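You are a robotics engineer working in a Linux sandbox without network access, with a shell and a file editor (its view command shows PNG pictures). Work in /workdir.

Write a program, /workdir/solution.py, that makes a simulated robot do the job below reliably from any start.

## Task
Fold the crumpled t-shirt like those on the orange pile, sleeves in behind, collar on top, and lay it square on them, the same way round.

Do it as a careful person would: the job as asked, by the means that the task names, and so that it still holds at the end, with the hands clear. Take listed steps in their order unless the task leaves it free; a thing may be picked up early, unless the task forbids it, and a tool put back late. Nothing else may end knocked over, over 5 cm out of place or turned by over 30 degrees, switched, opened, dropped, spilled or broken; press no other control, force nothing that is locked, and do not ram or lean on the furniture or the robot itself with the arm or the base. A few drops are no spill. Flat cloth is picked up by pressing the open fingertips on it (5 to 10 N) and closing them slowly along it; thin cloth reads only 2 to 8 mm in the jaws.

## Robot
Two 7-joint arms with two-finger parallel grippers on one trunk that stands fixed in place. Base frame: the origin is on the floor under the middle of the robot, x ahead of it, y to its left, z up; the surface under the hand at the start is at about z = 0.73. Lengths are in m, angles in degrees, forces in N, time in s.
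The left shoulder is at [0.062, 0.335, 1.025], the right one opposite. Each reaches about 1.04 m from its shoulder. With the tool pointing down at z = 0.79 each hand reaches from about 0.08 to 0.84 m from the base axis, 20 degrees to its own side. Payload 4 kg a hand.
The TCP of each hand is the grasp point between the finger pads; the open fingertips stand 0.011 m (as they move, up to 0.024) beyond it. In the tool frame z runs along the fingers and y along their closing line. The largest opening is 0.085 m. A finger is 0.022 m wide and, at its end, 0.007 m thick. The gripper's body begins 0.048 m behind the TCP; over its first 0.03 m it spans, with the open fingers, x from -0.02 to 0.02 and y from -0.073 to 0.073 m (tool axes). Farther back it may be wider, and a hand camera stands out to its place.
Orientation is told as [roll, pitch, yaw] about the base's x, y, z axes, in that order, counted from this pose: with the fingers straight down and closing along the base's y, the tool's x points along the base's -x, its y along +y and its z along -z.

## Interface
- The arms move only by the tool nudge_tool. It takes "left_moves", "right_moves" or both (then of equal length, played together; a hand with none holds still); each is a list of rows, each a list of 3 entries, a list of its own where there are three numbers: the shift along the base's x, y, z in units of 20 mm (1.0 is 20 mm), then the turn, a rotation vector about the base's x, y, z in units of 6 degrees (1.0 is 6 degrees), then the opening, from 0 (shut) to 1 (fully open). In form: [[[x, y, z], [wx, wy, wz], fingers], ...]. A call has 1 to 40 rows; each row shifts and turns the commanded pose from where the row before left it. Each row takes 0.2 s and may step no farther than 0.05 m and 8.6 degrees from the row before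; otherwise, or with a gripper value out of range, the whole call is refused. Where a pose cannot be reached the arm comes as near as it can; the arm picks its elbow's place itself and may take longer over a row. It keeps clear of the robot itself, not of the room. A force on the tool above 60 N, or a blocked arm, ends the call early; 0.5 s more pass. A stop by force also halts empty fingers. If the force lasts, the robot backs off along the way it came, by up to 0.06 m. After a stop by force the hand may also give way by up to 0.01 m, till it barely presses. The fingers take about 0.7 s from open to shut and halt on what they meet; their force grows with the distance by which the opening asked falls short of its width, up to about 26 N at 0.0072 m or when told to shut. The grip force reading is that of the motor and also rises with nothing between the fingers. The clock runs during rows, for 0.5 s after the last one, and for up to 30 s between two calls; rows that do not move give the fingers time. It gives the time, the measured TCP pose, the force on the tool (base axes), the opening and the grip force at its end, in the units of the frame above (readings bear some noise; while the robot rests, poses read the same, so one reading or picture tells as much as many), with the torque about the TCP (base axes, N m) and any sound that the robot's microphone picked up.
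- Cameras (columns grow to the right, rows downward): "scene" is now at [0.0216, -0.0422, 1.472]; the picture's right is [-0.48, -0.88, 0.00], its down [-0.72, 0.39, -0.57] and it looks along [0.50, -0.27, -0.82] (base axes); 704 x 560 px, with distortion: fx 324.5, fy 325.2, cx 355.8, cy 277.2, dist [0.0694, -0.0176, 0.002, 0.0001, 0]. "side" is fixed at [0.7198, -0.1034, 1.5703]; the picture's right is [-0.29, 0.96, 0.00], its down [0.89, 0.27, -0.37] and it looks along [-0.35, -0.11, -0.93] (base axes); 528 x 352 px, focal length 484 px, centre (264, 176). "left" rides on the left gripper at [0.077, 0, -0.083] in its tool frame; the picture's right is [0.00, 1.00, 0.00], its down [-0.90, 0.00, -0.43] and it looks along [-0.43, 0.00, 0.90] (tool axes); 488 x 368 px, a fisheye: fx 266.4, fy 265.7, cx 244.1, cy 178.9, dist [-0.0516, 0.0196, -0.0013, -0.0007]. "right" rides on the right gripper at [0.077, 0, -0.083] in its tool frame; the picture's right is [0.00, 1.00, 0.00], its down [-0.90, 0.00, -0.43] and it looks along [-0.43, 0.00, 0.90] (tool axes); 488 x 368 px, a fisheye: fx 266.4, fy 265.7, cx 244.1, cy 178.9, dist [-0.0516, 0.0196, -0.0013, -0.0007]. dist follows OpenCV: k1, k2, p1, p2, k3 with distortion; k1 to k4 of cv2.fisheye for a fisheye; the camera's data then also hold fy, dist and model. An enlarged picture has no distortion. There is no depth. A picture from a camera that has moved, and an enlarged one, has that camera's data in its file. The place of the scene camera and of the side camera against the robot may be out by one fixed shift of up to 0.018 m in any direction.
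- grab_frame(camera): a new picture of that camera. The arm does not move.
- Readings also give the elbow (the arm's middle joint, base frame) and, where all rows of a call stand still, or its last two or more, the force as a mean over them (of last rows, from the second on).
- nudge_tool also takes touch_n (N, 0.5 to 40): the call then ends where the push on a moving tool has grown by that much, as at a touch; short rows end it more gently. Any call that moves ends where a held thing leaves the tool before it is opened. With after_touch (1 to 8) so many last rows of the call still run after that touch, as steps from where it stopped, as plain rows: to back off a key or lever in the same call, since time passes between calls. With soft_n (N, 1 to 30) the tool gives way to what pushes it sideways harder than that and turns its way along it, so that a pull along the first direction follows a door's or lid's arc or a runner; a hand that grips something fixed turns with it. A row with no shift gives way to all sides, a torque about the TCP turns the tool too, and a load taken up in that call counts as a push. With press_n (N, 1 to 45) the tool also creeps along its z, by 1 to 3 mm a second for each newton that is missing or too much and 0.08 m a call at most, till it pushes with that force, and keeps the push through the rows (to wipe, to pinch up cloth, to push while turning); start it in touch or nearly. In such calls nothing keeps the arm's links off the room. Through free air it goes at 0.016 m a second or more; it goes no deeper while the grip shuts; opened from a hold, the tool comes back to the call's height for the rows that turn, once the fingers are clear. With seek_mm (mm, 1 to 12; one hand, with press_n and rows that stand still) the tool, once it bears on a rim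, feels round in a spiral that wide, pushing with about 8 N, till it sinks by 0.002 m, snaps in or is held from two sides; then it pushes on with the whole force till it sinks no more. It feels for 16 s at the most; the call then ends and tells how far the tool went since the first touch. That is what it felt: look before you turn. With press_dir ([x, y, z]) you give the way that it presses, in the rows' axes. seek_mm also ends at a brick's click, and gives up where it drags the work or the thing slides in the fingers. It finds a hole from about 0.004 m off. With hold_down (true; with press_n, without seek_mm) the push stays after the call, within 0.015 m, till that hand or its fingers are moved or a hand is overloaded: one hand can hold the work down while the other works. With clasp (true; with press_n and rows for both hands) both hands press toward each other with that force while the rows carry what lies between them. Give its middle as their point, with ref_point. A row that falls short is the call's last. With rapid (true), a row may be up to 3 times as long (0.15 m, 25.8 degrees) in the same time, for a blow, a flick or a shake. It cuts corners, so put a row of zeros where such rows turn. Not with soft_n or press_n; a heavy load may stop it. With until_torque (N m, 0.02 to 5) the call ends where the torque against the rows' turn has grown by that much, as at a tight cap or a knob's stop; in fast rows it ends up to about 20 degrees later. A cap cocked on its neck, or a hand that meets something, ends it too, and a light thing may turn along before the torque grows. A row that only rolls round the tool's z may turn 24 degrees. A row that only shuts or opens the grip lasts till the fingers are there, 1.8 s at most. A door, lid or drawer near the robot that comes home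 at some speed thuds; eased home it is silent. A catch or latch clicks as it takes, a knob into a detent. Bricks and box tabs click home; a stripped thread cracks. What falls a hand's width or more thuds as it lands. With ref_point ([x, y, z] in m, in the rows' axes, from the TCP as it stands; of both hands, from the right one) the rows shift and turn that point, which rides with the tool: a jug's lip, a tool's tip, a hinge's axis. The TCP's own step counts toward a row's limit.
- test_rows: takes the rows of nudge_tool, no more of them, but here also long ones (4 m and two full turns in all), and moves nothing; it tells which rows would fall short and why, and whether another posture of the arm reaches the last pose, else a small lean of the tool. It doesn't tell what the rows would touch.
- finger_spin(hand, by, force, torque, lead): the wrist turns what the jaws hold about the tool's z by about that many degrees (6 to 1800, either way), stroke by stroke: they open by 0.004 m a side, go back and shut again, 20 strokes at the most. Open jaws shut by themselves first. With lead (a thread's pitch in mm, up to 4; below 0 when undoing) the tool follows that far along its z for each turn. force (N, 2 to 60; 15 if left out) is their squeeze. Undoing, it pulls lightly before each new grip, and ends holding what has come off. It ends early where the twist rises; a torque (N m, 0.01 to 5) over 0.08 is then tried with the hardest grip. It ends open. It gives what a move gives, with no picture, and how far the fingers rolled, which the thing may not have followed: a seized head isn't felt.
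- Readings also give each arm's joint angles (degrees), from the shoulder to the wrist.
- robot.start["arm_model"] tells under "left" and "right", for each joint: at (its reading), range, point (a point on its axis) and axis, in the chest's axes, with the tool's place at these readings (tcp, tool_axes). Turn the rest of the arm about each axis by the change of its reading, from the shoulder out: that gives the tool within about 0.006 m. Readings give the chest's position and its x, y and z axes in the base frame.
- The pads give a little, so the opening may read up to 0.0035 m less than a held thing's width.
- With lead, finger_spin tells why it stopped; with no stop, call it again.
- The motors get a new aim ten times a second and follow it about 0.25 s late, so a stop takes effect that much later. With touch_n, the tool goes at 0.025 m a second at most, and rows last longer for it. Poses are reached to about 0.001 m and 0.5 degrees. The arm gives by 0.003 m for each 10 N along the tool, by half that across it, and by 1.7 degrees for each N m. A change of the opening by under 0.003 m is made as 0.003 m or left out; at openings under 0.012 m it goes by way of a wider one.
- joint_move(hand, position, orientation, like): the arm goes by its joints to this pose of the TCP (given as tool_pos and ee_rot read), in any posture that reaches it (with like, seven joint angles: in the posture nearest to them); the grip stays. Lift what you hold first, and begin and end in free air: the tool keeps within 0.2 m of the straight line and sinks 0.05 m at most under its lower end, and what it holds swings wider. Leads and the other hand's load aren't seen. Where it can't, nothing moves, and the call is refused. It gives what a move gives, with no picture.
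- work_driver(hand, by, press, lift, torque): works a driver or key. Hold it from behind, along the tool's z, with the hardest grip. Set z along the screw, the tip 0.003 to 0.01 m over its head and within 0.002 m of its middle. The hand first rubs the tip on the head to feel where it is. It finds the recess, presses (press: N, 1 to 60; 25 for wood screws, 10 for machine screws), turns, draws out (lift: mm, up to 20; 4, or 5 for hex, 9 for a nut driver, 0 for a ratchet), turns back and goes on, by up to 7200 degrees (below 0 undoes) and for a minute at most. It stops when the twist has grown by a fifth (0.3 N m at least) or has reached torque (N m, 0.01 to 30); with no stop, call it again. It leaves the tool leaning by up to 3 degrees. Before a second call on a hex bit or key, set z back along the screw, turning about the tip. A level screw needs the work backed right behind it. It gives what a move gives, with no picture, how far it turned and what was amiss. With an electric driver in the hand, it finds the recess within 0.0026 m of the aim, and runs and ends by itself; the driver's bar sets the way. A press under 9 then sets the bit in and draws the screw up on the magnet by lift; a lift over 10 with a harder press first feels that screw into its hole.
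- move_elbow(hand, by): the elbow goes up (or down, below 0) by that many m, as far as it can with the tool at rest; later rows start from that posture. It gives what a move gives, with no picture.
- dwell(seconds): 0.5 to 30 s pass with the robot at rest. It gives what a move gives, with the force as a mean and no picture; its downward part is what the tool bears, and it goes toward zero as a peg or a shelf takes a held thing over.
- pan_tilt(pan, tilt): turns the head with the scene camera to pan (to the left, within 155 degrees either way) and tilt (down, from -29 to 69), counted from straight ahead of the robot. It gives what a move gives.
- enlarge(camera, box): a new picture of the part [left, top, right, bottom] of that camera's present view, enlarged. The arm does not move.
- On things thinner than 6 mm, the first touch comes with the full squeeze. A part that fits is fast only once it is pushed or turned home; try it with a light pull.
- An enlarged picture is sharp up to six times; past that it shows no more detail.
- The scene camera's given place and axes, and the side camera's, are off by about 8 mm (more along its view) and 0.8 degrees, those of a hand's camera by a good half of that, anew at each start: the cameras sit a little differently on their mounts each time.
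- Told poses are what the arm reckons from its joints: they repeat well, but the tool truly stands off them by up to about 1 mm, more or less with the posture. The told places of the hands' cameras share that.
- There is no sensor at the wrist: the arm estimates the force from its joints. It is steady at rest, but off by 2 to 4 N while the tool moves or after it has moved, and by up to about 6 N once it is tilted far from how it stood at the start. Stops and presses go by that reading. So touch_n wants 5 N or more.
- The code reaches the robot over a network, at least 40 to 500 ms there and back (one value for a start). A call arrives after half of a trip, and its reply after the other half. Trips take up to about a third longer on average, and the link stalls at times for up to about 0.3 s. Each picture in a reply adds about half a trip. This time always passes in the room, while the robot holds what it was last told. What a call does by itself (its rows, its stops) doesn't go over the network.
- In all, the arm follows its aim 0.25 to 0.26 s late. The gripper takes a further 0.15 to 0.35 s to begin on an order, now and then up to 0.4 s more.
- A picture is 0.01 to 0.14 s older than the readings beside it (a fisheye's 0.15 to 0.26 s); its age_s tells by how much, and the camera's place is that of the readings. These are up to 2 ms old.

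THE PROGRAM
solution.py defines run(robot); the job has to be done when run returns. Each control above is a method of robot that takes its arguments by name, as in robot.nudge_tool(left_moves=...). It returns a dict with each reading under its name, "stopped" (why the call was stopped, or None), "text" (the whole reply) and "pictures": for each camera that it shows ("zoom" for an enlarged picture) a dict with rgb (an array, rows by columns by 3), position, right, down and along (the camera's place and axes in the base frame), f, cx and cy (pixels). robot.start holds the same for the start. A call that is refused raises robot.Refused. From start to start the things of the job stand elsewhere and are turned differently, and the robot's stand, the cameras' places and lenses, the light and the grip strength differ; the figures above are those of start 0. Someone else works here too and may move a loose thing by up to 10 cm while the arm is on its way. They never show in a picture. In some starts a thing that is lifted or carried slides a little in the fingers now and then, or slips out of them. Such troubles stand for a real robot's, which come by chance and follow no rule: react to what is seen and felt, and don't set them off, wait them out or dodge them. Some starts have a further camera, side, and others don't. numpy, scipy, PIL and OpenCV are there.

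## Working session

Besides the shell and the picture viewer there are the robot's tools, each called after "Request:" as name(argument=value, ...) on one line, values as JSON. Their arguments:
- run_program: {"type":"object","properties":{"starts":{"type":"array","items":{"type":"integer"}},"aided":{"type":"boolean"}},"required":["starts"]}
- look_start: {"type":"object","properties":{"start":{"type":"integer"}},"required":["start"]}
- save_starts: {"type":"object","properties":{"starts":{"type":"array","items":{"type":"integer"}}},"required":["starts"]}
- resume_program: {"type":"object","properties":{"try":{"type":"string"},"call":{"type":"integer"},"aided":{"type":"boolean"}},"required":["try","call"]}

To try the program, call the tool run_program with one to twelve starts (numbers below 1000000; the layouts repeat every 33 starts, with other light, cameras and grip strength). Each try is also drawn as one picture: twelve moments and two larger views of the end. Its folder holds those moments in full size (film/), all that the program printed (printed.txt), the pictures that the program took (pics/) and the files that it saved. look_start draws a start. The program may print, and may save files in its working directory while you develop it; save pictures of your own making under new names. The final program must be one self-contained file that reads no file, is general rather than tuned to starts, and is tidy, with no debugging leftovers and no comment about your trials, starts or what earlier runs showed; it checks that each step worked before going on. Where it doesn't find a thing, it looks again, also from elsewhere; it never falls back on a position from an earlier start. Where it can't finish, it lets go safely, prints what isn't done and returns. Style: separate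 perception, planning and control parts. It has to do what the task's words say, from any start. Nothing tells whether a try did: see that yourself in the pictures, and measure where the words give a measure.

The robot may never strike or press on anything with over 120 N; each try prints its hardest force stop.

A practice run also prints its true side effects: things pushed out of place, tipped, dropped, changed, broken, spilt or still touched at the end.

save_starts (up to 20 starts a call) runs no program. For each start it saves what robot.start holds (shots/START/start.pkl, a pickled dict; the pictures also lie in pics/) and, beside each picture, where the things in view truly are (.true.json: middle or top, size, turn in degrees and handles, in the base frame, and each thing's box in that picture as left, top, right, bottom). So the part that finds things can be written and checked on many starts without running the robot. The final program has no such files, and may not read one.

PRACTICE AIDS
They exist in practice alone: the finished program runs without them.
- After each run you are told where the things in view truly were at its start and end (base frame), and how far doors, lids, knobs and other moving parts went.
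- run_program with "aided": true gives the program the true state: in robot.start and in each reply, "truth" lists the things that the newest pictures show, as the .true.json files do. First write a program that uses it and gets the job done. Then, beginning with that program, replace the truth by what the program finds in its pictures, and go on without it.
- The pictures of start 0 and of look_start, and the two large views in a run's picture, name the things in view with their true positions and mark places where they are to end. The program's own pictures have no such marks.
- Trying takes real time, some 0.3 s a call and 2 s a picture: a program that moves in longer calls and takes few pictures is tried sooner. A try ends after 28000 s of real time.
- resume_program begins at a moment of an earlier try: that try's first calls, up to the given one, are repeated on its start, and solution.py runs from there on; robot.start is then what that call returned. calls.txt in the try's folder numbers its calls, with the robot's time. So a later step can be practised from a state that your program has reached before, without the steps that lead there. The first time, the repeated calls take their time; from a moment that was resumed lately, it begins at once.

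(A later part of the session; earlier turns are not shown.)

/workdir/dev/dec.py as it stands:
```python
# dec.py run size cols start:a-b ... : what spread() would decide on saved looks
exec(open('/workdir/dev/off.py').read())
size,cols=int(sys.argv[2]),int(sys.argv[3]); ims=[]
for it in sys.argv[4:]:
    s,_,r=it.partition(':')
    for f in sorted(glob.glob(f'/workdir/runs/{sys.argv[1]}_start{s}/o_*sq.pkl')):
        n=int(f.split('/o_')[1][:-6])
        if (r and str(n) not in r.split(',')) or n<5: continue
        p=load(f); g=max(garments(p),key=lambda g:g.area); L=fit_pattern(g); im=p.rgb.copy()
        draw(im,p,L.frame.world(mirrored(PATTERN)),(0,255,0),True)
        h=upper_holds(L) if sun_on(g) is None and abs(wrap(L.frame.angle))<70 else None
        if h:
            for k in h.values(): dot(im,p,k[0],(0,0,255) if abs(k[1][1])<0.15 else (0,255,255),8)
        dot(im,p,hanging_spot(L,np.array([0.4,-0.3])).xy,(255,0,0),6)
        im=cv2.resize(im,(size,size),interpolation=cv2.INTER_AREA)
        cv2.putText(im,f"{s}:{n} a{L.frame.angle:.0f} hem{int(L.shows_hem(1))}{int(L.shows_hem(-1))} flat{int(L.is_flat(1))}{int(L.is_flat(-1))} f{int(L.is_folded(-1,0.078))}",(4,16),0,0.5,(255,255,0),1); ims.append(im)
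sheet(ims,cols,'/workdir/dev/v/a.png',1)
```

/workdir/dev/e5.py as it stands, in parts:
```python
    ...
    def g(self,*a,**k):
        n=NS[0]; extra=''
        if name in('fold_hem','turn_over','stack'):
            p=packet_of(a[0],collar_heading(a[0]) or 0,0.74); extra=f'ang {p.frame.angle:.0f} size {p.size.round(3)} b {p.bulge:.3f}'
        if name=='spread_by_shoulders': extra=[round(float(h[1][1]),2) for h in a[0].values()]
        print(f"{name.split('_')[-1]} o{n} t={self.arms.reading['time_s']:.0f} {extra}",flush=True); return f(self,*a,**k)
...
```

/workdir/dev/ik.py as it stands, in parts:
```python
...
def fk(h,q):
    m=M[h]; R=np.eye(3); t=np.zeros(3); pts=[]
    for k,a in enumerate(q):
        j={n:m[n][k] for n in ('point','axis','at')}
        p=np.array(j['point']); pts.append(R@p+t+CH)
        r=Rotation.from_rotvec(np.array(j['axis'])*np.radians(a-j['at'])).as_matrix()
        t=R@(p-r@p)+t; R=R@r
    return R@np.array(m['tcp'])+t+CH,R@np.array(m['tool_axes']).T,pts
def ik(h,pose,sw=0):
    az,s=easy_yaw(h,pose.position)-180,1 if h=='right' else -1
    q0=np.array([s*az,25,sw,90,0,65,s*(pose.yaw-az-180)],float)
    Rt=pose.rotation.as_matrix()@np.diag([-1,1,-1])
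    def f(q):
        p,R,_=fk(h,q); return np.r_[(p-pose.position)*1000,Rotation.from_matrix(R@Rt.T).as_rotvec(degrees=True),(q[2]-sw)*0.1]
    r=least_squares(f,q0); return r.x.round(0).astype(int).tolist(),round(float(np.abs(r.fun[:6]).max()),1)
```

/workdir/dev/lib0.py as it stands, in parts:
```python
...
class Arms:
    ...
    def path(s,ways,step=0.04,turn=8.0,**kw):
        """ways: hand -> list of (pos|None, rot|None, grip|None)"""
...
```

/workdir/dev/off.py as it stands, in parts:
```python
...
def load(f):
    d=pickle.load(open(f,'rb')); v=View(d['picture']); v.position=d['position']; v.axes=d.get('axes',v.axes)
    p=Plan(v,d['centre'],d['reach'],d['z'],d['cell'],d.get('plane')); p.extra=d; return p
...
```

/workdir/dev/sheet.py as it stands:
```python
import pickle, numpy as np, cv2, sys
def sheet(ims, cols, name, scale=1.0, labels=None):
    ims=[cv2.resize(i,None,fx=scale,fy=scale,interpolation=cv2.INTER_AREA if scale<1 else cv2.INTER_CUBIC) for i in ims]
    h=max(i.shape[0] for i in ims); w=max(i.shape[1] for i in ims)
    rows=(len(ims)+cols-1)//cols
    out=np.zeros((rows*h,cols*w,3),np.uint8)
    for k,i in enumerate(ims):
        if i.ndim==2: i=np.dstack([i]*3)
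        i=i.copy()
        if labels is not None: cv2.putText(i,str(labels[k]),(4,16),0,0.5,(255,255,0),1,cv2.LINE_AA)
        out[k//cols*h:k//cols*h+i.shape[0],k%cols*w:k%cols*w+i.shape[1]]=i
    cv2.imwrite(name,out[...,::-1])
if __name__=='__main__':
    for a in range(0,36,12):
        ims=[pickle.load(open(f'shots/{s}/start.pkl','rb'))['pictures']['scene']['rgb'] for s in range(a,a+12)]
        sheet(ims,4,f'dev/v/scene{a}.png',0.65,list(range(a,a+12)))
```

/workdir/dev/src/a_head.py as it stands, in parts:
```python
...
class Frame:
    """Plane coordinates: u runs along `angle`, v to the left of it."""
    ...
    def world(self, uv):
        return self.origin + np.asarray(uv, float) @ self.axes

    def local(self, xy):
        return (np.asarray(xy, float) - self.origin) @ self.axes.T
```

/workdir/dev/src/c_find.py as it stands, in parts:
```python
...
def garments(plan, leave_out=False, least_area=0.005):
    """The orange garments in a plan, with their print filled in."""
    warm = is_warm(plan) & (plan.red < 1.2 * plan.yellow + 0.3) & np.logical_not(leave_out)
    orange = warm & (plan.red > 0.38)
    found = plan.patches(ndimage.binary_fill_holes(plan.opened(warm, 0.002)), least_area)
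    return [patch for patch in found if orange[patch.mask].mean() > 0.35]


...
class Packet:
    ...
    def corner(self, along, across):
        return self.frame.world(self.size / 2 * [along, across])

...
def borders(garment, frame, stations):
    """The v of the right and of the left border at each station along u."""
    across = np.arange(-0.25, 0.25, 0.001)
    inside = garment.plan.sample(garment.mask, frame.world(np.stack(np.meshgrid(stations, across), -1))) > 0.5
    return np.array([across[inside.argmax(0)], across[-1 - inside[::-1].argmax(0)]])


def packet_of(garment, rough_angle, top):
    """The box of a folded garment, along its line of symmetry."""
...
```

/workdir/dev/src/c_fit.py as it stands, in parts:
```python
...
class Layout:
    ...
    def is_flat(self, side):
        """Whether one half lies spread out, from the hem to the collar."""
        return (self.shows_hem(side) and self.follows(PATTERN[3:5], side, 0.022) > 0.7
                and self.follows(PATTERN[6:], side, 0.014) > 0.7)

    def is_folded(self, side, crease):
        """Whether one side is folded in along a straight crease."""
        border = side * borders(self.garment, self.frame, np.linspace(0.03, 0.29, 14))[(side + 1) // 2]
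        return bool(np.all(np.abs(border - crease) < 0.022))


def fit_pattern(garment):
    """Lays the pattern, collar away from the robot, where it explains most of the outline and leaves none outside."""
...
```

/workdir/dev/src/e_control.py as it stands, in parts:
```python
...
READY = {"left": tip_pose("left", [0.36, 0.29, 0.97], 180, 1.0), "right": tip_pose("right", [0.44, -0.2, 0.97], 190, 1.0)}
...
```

View /workdir/dev/v/a.png

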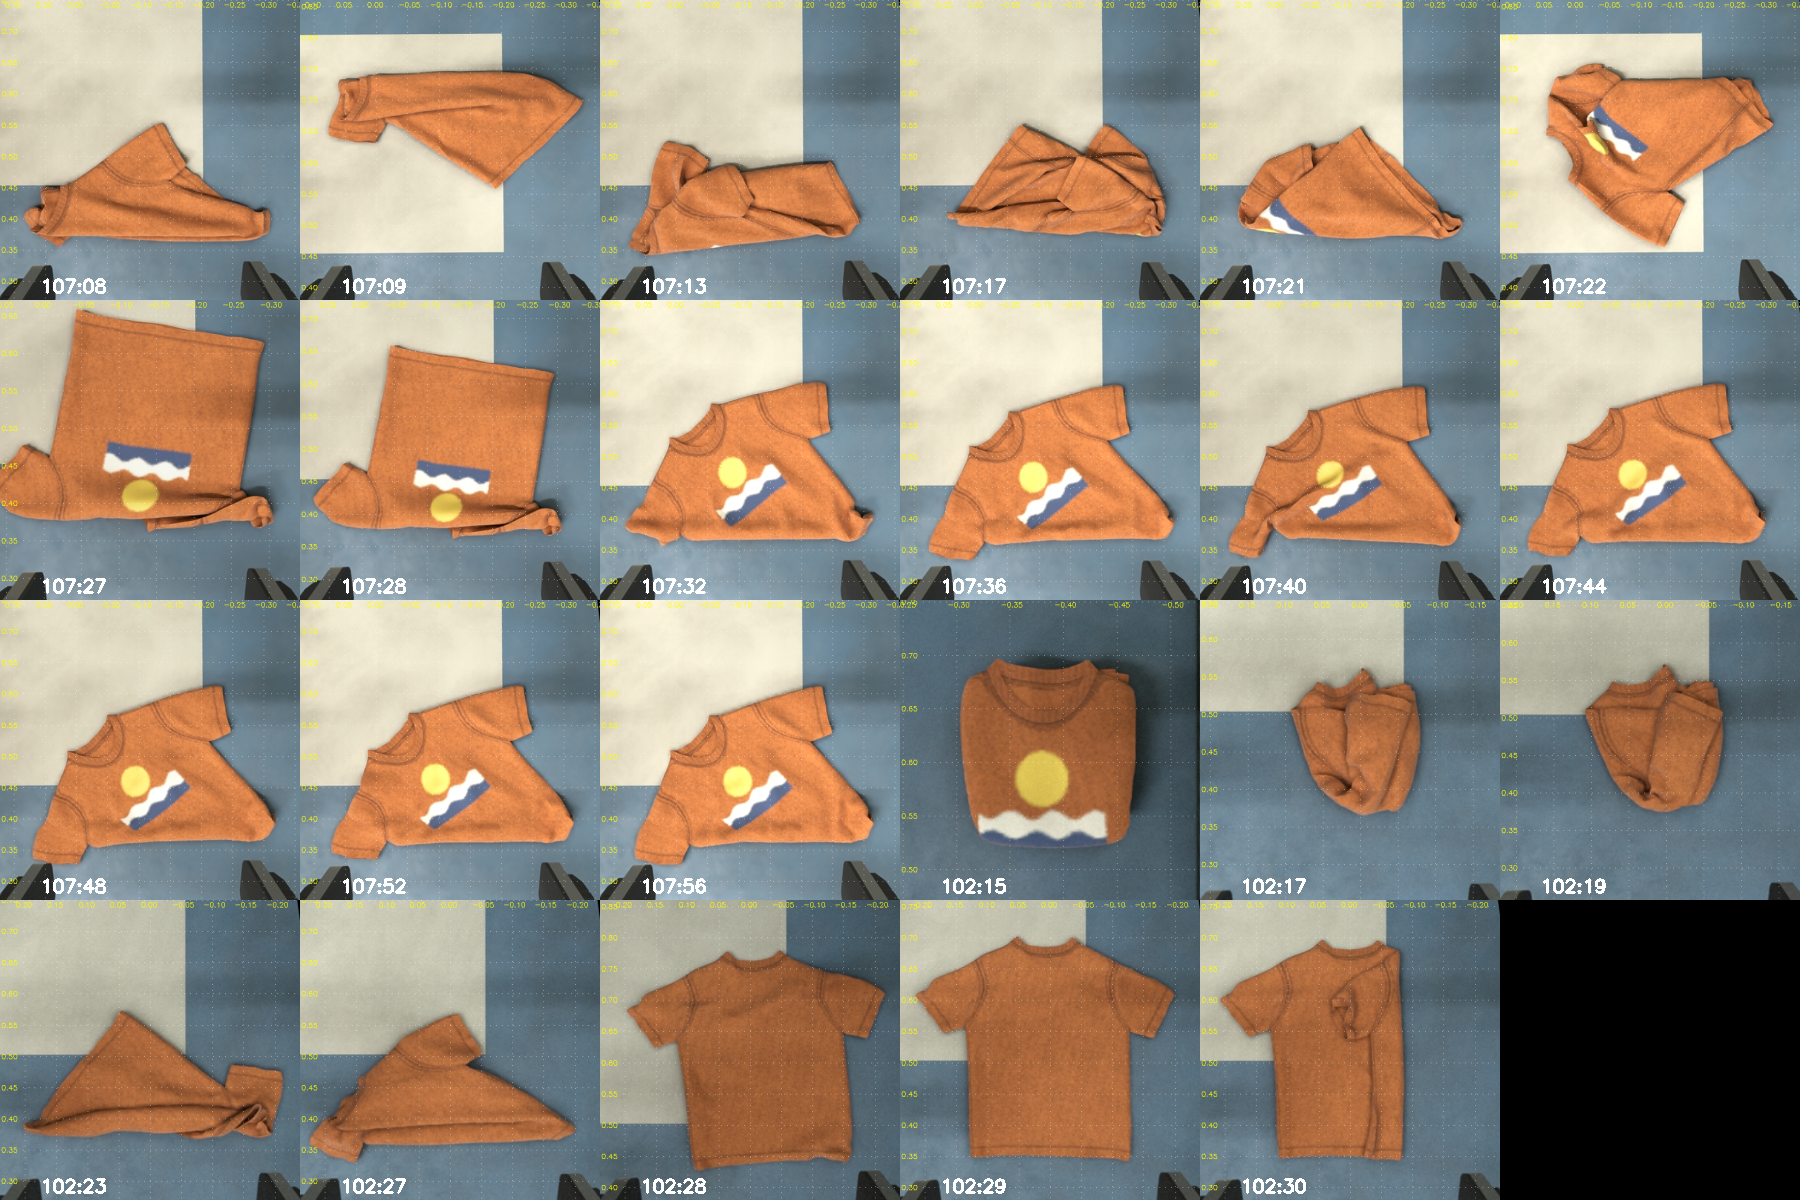

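```bash
cd /workdir; echo 102; grep -n "" runs/034_start102/log.txt | sed 's/L \[.* R \[/R [/' | awk -F: '$1>73 && $1<79' | cut -c1-150; echo 106; grep -B3 -A0 "blocked" runs/034_start106/log.txt | sed 's/F \[[^]]*\]//g; s/gap//g' | cut -c1-260; echo 033; cat runs/033_start8/printed.txt | cut -c1-130 | head -40; python3 - <<E
import json,glob
for s in (0,7,8):
    f=glob.glob(f'shots/{s}/**/*scene.true.json',recursive=True)[0]
    d=json.load(open(f)); d=d if isinstance(d,list) else d.get('things',d)
    print(s,[(t['name'][:28],t.get('centre') or t.get('top'),t.get('size')) for t in d])
E
```

```text
102
74:244.9 {} {'right': 0.002} R [0.53, 0.05, 0.83] yaw 320 q [18, 59, -47, 68, 42, 70, 75] el [0.4, -0.22, 1.24] gap 0.0384 F [-0.9, -0.5, -0.6] 
75:246.3 {} {'right': 0.002} R [0.52, 0.05, 0.76] yaw 320 q [19, 64, -44, 70, 45, 63, 73] el [0.42, -0.21, 1.21] gap 0.0388 F [-1.5, -1.0, 2.4] 
76:249.9 {'press_n': 6} {'right': 0.001} R [0.52, 0.05, 0.76] yaw 320 q [19, 64, -44, 71, 45, 62, 73] el [0.42, -0.21, 1.21] gap 0.0065 F [-2.0, -2.3,
77:257.0 {} {'right': 0.136} R [0.67, -0.39, 0.87] yaw 167 q [-16, 52, -24, 62, 20, 70, -20] el [0.38, -0.43, 1.28] gap 0.0055 F [-0.7, -0.4, -1.6] st
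78:259.8 {} {'left': 0.0} R [0.67, -0.38, 0.87] yaw 167 q [-16, 52, -24, 62, 20, 70, -20] el [0.38, -0.43, 1.29] gap 0.0055 F [-0.7, -0.5, -1.7] 
106
168.7 {} {'left': 0.001, 'right': 0.001} L [0.41, 0.18, 0.83] yaw 134 q [11, 29, -16, 116, 14, 36, 10] el [0.26, 0.3, 1.39]  0.0357  R [0.6, -0.02, 0.83] yaw 314 q [8, 67, -62, 60, 55, 79, 75] el [0.44, -0.28, 1.19]  0.036  
170.9 {} {'left': 0.0, 'right': 0.001} L [0.41, 0.18, 0.76] yaw 134 q [14, 38, -11, 120, 17, 23, 7] el [0.31, 0.27, 1.36]  0.0357  R [0.6, -0.02, 0.76] yaw 314 q [8, 72, -59, 63, 60, 73, 72] el [0.46, -0.28, 1.16]  0.036  
175.0 {'press_n': 6} {'left': 0.003, 'right': 0.004} L [0.41, 0.18, 0.76] yaw 134 q [14, 39, -11, 120, 18, 23, 7] el [0.32, 0.27, 1.35]  0.0037  R [0.6, -0.02, 0.76] yaw 314 q [8, 73, -59, 63, 60, 72, 72] el [0.46, -0.28, 1.16]  0.0028  
179.0 {} {'left': 0.426, 'right': 0.419} L [0.41, 0.16, 1.05] yaw 92 q [1, 13, -31, 92, 7, 76, 55] el [0.16, 0.33, 1.44]  0.0031  R [0.41, -0.11, 1.05] yaw 272 q [-11, 27, -65, 87, 24, 81, 37] el [0.24, -0.38, 1.4]  0.0028  stopped in row 14 (right hand): the 
--
253.6 {} {'left': 0.001, 'right': 0.001} L [0.38, 0.21, 0.88] yaw 270 q [-8, 20, -9, 126, -35, 40, -62] el [0.2, 0.36, 1.42]  0.0325  R [0.38, -0.15, 0.88] yaw 200 q [-10, 32, -55, 114, 33, 52, -43] el [0.27, -0.38, 1.39]  0.0325  
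257.1 {} {'left': 0.001} L [0.32, 0.3, 0.94] yaw 170 q [-9, 2, -16, 125, 1, 52, 2] el [0.08, 0.34, 1.44]  0.0849  R [0.38, -0.15, 0.88] yaw 200 q [-10, 32, -55, 114, 33, 52, -43] el [0.27, -0.38, 1.39]  0.0325  
258.9 {} {'right': 0.001} L [0.32, 0.3, 0.94] yaw 170 q [-9, 2, -16, 125, 1, 52, 2] el [0.08, 0.34, 1.44]  0.0849  R [0.43, 0.0, 1.06] yaw 180 q [14, 24, -50, 84, 32, 71, -68] el [0.22, -0.3, 1.41]  0.0849  
264.5 {} {'left': 0.01, 'right': 0.014} L [0.53, 0.09, 0.83] yaw 62 q [6, 48, -37, 85, 31, 58, 67] el [0.37, 0.3, 1.31]  0.0363  R [0.4, -0.15, 0.84] yaw 239 q [-8, 40, -56, 115, 46, 49, -15] el [0.32, -0.38, 1.35]  0.0357  stopped in row 15 (right hand): the 
265.5 {} {'left': 0.0} L [0.53, 0.09, 0.9] yaw 62 q [5, 43, -39, 80, 28, 67, 70] el [0.34, 0.31, 1.34]  0.0363  R [0.4, -0.15, 0.84] yaw 239 q [-8, 40, -56, 115, 46, 49, -15] el [0.32, -0.38, 1.35]  0.0357  
274.2 {} {'left': 0.001} L [0.54, 0.09, 0.83] yaw 59 q [4, 51, -42, 82, 36, 60, 67] el [0.38, 0.31, 1.29]  0.0363  R [0.4, -0.15, 0.84] yaw 239 q [-8, 40, -55, 115, 46, 49, -15] el [0.32, -0.38, 1.35]  0.0357  
275.4 {} {'right': 0.017} L [0.54, 0.09, 0.83] yaw 59 q [4, 51, -42, 83, 36, 60, 67] el [0.38, 0.31, 1.29]  0.0363  R [0.4, -0.14, 0.89] yaw 239 q [-11, 35, -60, 112, 40, 55, -10] el [0.29, -0.38, 1.37]  0.0357  stopped in row 2 (right hand): the arm was block
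033
jm 21.5 [0.55, 0.05, 0.9] yaw 315 q [53, 52, 37, 58, -29, 78, 114] el [0.27, -0.07, 1.28]
idle [0.55, 0.05, 0.9] yaw 315 q [53, 52, 37, 58, -29, 78, 114] el [0.27, -0.07, 1.28]
t 1 26.5 [0.69, -0.01, 0.9] yaw 271 q [38, 62, 43, 36, -38, 84, 76] el [0.36, -0.1, 1.22]
t 7 28.6 [0.74, -0.15, 0.9] yaw 228 q [28, 62, 48, 39, -43, 84, 48] el [0.39, -0.16, 1.22]
t 13 30.6 [0.73, -0.28, 0.9] yaw 197 q [19, 62, 52, 40, -44, 90, 28] el [0.42, -0.22, 1.22]
t 19 32.5 [0.65, -0.39, 0.9] yaw 166 q [19, 55, 59, 66, -45, 82, 19] el [0.39, -0.23, 1.26]
t 25 34.0 [0.54, -0.45, 0.9] yaw 137 q [24, 47, 69, 92, -46, 73, 10] el [0.35, -0.21, 1.31]
jm 38.2 [0.74, -0.15, 0.9] yaw 228 q [13, 59, -8, 38, 7, 78, 30] el [0.41, -0.26, 1.24]
up 39.1 [0.74, -0.15, 0.9] yaw 228 q [13, 59, -8, 38, 7, 78, 30] el [0.41, -0.26, 1.24]
t 13 [0.73, -0.28, 0.9] yaw 197 q [3, 58, -4, 38, 3, 84, 11] el [0.42, -0.31, 1.25]
up 41.7 [0.73, -0.28, 0.9] yaw 197 q [3, 58, -4, 38, 3, 84, 11] el [0.42, -0.31, 1.25]
t 19 [0.65, -0.39, 0.9] yaw 166 q [-5, 46, 2, 64, -2, 70, -7] el [0.36, -0.36, 1.32]
up 44.4 [0.65, -0.39, 0.9] yaw 166 q [-5, 46, 2, 64, -2, 71, -7] el [0.36, -0.36, 1.32]
t 25 [0.53, -0.45, 0.9] yaw 137 q [-8, 32, 9, 91, -6, 57, -24] el [0.28, -0.37, 1.38]
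grip [0.54, -0.45, 0.9] yaw 137 q [-8, 32, 10, 91, -6, 58, -24] el [0.28, -0.37, 1.38]
rise [0.53, -0.45, 1.07] yaw 137 q [-8, 24, 11, 70, -4, 86, -25] el [0.23, -0.36, 1.41]
slow [0.53, -0.42, 1.07] yaw 137 q [-5, 24, 10, 72, -4, 85, -29] el [0.23, -0.35, 1.41]
0 [('crumpled t-shirt', [0.604, -0.153, 0.75], None), ('folded orange t-shirt', [0.61, -0.436, 0.78], [0.163, 0.178, 0.02]), ('folded orange t-shirt', [0.615, -0.432, 0.76], [0.163, 0.178, 0.02]), ('red peg', [0.52, 0.287, 0.774], [0.016, 0.016, 0.08]), ('red peg', [0.56, 0.287, 0.774], [0.016, 0.016, 0.08]), ('folded orange t-shirt', [0.608, -0.44, 0.74], [0.163, 0.178, 0.02]), ('red peg', [0.6, 0.287, 0.774], [0.016, 0.016, 0.08]), ('red peg', [0.64, 0.287, 0.774], [0.016, 0.016, 0.08]), ('red peg', [0.68, 0.287, 0.774], [0.016, 0.016, 0.08]), ('red peg', [0.72, 0.287, 0.774], [0.016, 0.016, 0.08])]
7 [('crumpled t-shirt', [0.587, -0.076, 0.75], None), ('folded orange t-shirt', [0.66, -0.336, 0.78], [0.163, 0.178, 0.02]), ('folded orange t-shirt', [0.665, -0.332, 0.76], [0.163, 0.178, 0.02]), ('folded orange t-shirt', [0.658, -0.34, 0.74], [0.163, 0.178, 0.02]), ('red peg', [0.57, 0.387, 0.774], [0.016, 0.016, 0.08]), ('red peg', [0.61, 0.387, 0.774], [0.016, 0.016, 0.08]), ('red peg', [0.65, 0.387, 0.774], [0.016, 0.016, 0.08]), ('red peg', [0.69, 0.387, 0.774], [0.016, 0.016, 0.08])]
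8 [('crumpled t-shirt', [0.571, -0.248, 0.75], None), ('folded orange t-shirt', [0.56, -0.536, 0.78], [0.163, 0.178, 0.02]), ('folded orange t-shirt', [0.565, -0.532, 0.76], [0.163, 0.178, 0.02]), ('folded orange t-shirt', [0.558, -0.54, 0.74], [0.163, 0.178, 0.02]), ('red peg', [0.55, 0.187, 0.774], [0.016, 0.016, 0.08]), ('red peg', [0.51, 0.187, 0.774], [0.016, 0.016, 0.08]), ('red peg', [0.59, 0.187, 0.774], [0.016, 0.016, 0.08]), ('red peg', [0.47, 0.187, 0.774], [0.016, 0.016, 0.08]), ('red peg', [0.63, 0.187, 0.774], [0.016, 0.016, 0.08]), ('red peg', [0.67, 0.187, 0.774], [0.016, 0.016, 0.08])]
```

View /workdir/start0/pics/000_scene.png

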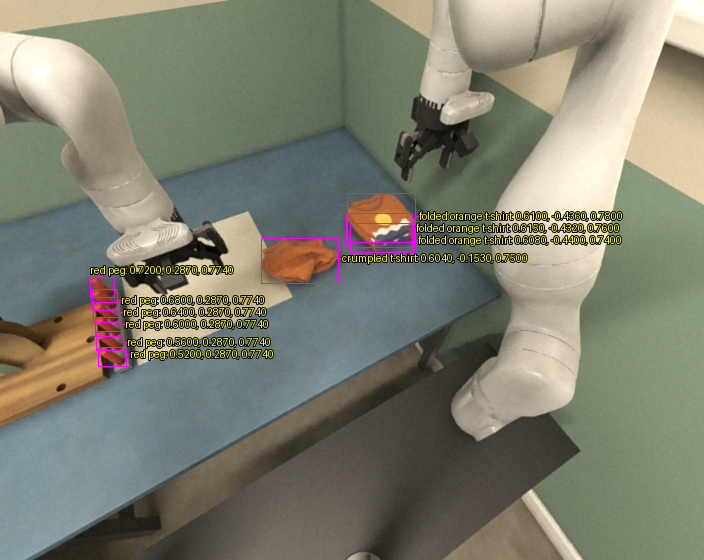

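```bash
cd /workdir; cat dev/ik.py; cat dev/off.py; grep -n joint_move runs/034_start102/calls.txt | head -3 | cut -c1-300
```

```text
exec(open('/workdir/dev/off.py').read())
M=pickle.load(open('/workdir/shots/0/start.pkl','rb'))['arm_model']
CH=np.array([0,0,1.0247])
def fk(h,q):
    m=M[h]; R=np.eye(3); t=np.zeros(3); pts=[]
    for k,a in enumerate(q):
        j={n:m[n][k] for n in ('point','axis','at')}
        p=np.array(j['point']); pts.append(R@p+t+CH)
        r=Rotation.from_rotvec(np.array(j['axis'])*np.radians(a-j['at'])).as_matrix()
        t=R@(p-r@p)+t; R=R@r
    return R@np.array(m['tcp'])+t+CH,R@np.array(m['tool_axes']).T,pts
def ik(h,pose,sw=0):
    az,s=easy_yaw(h,pose.position)-180,1 if h=='right' else -1
    q0=np.array([s*az,25,sw,90,0,65,s*(pose.yaw-az-180)],float)
    Rt=pose.rotation.as_matrix()@np.diag([-1,1,-1])
    def f(q):
        p,R,_=fk(h,q); return np.r_[(p-pose.position)*1000,Rotation.from_matrix(R@Rt.T).as_rotvec(degrees=True),(q[2]-sw)*0.1]
    r=least_squares(f,q0); return r.x.round(0).astype(int).tolist(),round(float(np.abs(r.fun[:6]).max()),1)
import sys,glob,pickle,os
src=''.join(open(f).read() for f in sorted(glob.glob('/workdir/dev/src/*.py')))+open('/workdir/dev/dbg.py').read()
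exec(compile(src,'src','exec'),globals())
sys.path.insert(0,'/workdir/dev')
from sheet import sheet
def load(f):
    d=pickle.load(open(f,'rb')); v=View(d['picture']); v.position=d['position']; v.axes=d.get('axes',v.axes)
    p=Plan(v,d['centre'],d['reach'],d['z'],d['cell'],d.get('plane')); p.extra=d; return p
def draw(im,plan,pts,col,closed=False,th=1):
    cv2.polylines(im,[np.round(plan.cells(np.asarray(pts))[:,::-1]).astype(np.int32)],closed,col,th)
def dot(im,plan,p,col,r=3):
    a,b=plan.cells(p[:2]); cv2.circle(im,(int(b),int(a)),r,col,-1)
2:2 11.9 s joint_move
4:4 21.8 s joint_move
207:207 477.0 s joint_move
```

```bash
cd /workdir; cat > dev/null.py <<'E'
exec(open('/workdir/dev/ik.py').read())
import re
def solve(h,p,Rt,ref,q0,w=np.ones(7)):
    def f(q):
        a,R,_=fk(h,q); return np.r_[(a-p)*3000,Rotation.from_matrix(R@Rt.T).as_rotvec(degrees=True)*3,(q-ref)*w*0.02]
    return least_squares(f,q0).x
if __name__=='__main__' and len(sys.argv)>1:
    ref=np.array(ik('right',READY['right'])[0],float); print(ref)
    for l in open(sys.argv[1]).read().splitlines()[2::3]:
        q=np.array(eval(re.findall(r'q (\[[^]]*\])',l)[1]),float); p,R,pts=fk('right',q)
        print(l.split()[0],q.astype(int).tolist(),solve('right',p,R,ref,q).round().astype(int).tolist())
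E
python3 dev/null.py runs/034_start102/log.txt | head -28
```

```text
[19. 16.  0. 98.  0. 66. -9.]
23.7 [2, -4, 7, 132, 1, 52, 4] [7, -4, 12, 132, 1, 52, 3]
35.3 [1, 17, -15, 102, 25, 54, -84] [28, 16, 20, 103, 12, 51, -71]
40.9 [-33, -4, -26, 131, -2, 52, 8] [8, -5, 12, 132, 1, 52, 3]
49.2 [1, 60, -30, 72, 31, 56, -33] [16, 56, 2, 73, -2, 52, -11]
59.8 [-12, 16, -61, 50, 20, 105, 33] [19, 10, -8, 51, 1, 103, 45]
66.0 [-2, 14, -45, 48, 14, 106, -53] [27, 10, 1, 49, -1, 105, -44]
74.7 [6, 12, -29, 48, 8, 105, -139] [33, 10, 11, 49, -3, 105, -132]
85.3 [-13, 28, -52, 117, 30, 49, -36] [23, 19, -3, 118, 2, 43, -7]
95.6 [3, 67, -64, 66, 57, 78, 67] [16, 54, -24, 67, 21, 64, 86]
106.3 [3, 77, -54, 37, 53, 80, 57] [12, 70, -11, 38, 10, 72, 70]
114.3 [15, 79, -52, 1, 52, 101, 74] [15, 76, 0, 5, 0, 99, 75]
123.8 [9, 48, -30, 101, 35, 40, -55] [30, 43, 3, 102, -4, 34, -22]
130.8 [10, 28, -38, 111, 23, 49, -57] [37, 23, 0, 112, 1, 46, -35]
139.8 [0, 55, -29, 84, 32, 49, -39] [17, 51, 3, 85, -3, 44, -13]
150.9 [21, 57, -30, 59, 27, 70, -48] [35, 53, 4, 60, -3, 67, -31]
156.2 [20, 20, -35, 86, 23, 67, -59] [43, 17, -2, 87, 10, 64, -48]
169.6 [48, 49, -21, 98, 46, 38, -96] [72, 47, 17, 99, -4, 29, -54]
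176.9 [33, 30, -30, 106, 35, 46, -82] [60, 26, 8, 107, 9, 40, -58]
186.4 [14, 30, -23, 121, -5, 23, -116] [41, 28, 13, 122, -42, 30, -80]
199.8 [12, 62, -16, 56, 0, 58, -106] [23, 61, 11, 57, -28, 61, -91]
207.5 [12, 59, -15, 43, -2, 74, -107] [20, 58, 9, 44, -24, 76, -98]
215.7 [11, 51, -16, 91, -4, 35, -105] [29, 50, 13, 92, -39, 42, -78]
228.3 [10, 41, -15, 91, -6, 44, -106] [29, 40, 16, 92, -33, 50, -84]
235.5 [24, 17, -29, 105, 24, 50, -66] [46, 15, -1, 106, 13, 47, -56]
246.3 [19, 64, -44, 70, 45, 63, 73] [26, 59, -26, 70, 27, 57, 83]
259.8 [-16, 52, -24, 62, 20, 70, -20] [-3, 49, 5, 63, -4, 68, -5]
267.1 [28, 37, -25, 97, 20, 50, -61] [46, 34, 3, 98, -2, 48, -42]
```

```bash
cd /workdir; cat > dev/null2.py <<'E'
exec(open('/workdir/dev/ik.py').read())
import re
def nullv(h,q):
    p,R,_=fk(h,q); J=[]
    for k in range(7):
        d=np.zeros(7); d[k]=0.01; a,S,_=fk(h,q+d); J.append(np.r_[a-p,Rotation.from_matrix(S@R.T).as_rotvec()])
    v=np.linalg.svd(np.array(J).T)[2][-1]; return v*np.sign(v[2])
for s in (102,103,104,107,108):
  for h,i in (('right',1),('left',0)):
    Q=[np.array(eval(re.findall(r'q (\[[^]]*\])',l)[i]),float) for l in open(f'runs/034_start{s}/log.txt').read().splitlines() if 50<float(l.split()[0])<250]
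    N=np.array([nullv(h,q) for q in Q]); b=np.sum(N*Q,1); ref=np.linalg.lstsq(N[:,::2],b,rcond=None)[0]
    print(s,h,ref.round(),np.std(N[:,::2]@ref-b).round(1))
E
python3 dev/null2.py; python3 - <<E
import pickle
for s in (3,4,5,8,9):
    d=pickle.load(open(f'/workdir/shots/{s}/start.pkl','rb')); print(s,d['left_joint angles'],d['right_joint angles'])
E
```

```text
102 right [ 135. -117.  -27. -132.] 14.1
102 left [-109.  102.  133.   78.] 14.0
103 right [ 290. -227. -148. -227.] 16.3
103 left [-138.  130.  152.   94.] 13.8
104 right [121. -96.  15. -94.] 12.2
104 left [-207.  200.  240.  157.] 17.2
107 right [-13. -37.  79. -64.] 14.2
107 left [ 76. -83. -53. -48.] 13.4
108 right [ 244. -190. -106. -192.] 16.0
108 left [-147.  137.  162.  104.] 14.1
3 [9.7, 36.1, -32.0, 69.5, 18.5, 79.3, 140.0] [32.9, 22.3, 66.1, 89.7, -20.6, 81.3, -145.3]
4 [31.0, 24.6, -23.9, 83.4, 10.1, 74.1, 124.3] [27.4, 26.2, 63.8, 90.8, -23.9, 78.0, -140.8]
5 [26.4, 21.2, -25.6, 84.9, 9.2, 76.1, 127.3] [29.9, 25.4, 52.8, 80.8, -20.1, 83.6, -157.7]
8 [36.8, 51.2, -15.9, 39.7, 12.3, 90.2, 133.1] [-11.6, 22.5, 30.0, 80.9, -11.2, 79.6, -138.4]
9 [28.8, 24.8, -24.5, 89.3, 10.8, 68.3, 124.7] [-131.8, -39.1, -67.4, 105.0, -35.7, 91.8, -111.4]
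```

```bash
cd /workdir; cat > dev/crease.py <<'E'
exec(open('/workdir/dev/off.py').read())
import re
for d in sys.argv[1:]:
    L=open(d+'/printed.txt').read().splitlines(); sides=[(int(l.split()[1][1:]),float(l.split()[2][2:])) for l in L if l.startswith('side o')]
    logs=open(d+'/log.txt').read().splitlines() if os.path.exists(d+'/log.txt') else []
    prev=None
    for n,t in sides:
        f0,f1=(f'{d}/o_{k:02d}sq.pkl' for k in (n,n+1))
        if not os.path.exists(f1): continue
        g0,g1=(max(garments(load(f)),key=lambda g:g.area) for f in (f0,f1))
        second=prev==n-1; prev=n; A=fit_pattern(g0)
        gaps=next((re.findall(r'gap ([\d.]+)',l) for l in logs if float(l.split()[0])>t and 'press_n' in l),'')
        st=[0.02,0.08,0.15,0.22,0.28]
        if not second:
            B=fit_pattern(g1); b=borders(g1,B.frame,st)
            print(d[5:],n,'R crease',(-b[0]*1000).round().astype(int),'left',(b[1,:3]*1000).round().astype(int),'shift',(A.frame.local(B.frame.world([[0,0],[0.25,0]]))[:,1]*1000).round(),gaps,B.is_flat(1),B.is_folded(-1,0.079))
        else:
            p=packet_of(g1,0,0.73); fr=Frame(p.corner(-1,0),p.frame.angle); b=borders(g1,fr,st)
            print(d[5:],n,'   width',((b[1]-b[0])*1000).round().astype(int),p.size.round(3),gaps)
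E
python3 dev/crease.py runs/031_* runs/034_*
```

```text
034_start100 10 R crease [53 60 65 66 72] left [128 129 130] shift [-17.  -9.] ['0.0056', '0.0033'] True False
034_start102 10 R crease [69 68 75 77 82] left [127 128 130] shift [-16.  -7.] ['0.0032', '0.0029'] True True
034_start102 11    width [148 148 156 157 161] [0.352 0.156] ['0.0044', '0.0025']
034_start102 29 R crease [71 74 77 75 74] left [127 127 128] shift [-14.  -8.] ['0.0032', '0.0025'] True True
034_start103 10 R crease [68 71 77 78 86] left [127 128 129] shift [-14.  -7.] ['0.0026', '0.0026'] True True
034_start103 11    width [139 140 149 156 164] [0.358 0.153] ['0.005', '0.0023']
034_start104 10 R crease [59 62 64 65 68] left [127 128 130] shift [-21. -15.] ['0.0026', '0.0026'] True True
034_start104 11    width [123 126 133 136 139] [0.347 0.133] ['0.0033', '0.0026']
034_start104 23 R crease [60 64 63 63 65] left [126 128 130] shift [-19. -19.] ['0.0026', '0.0033'] True True
034_start104 24    width [120 127 134 136 142] [0.348 0.135] ['0.0026', '0.0026']
034_start108 10 R crease [58 61 66 68 70] left [119 128 129] shift [-14. -12.] ['0.004', '0.0029'] True True
034_start108 11    width [121 130 137 141 145] [0.347 0.139] ['0.0036', '0.0029']
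034_start109 10 R crease [78 78 80 81 83] left [127 127 129] shift [-12.  -8.] ['0.0032', '0.0024'] True True
034_start109 11    width [143 148 150 152 155] [0.362 0.151] ['0.0036', '0.0032']
```

```bash
cd /workdir; python3 dev/dec.py 034 300 6 107:8,9,13,17,21,22,28,32,56 102:23,27,17 104:12,16,17,21 106:9,15,19,20,26,34,35 100:11,13,17
```

```text
(no output)
```

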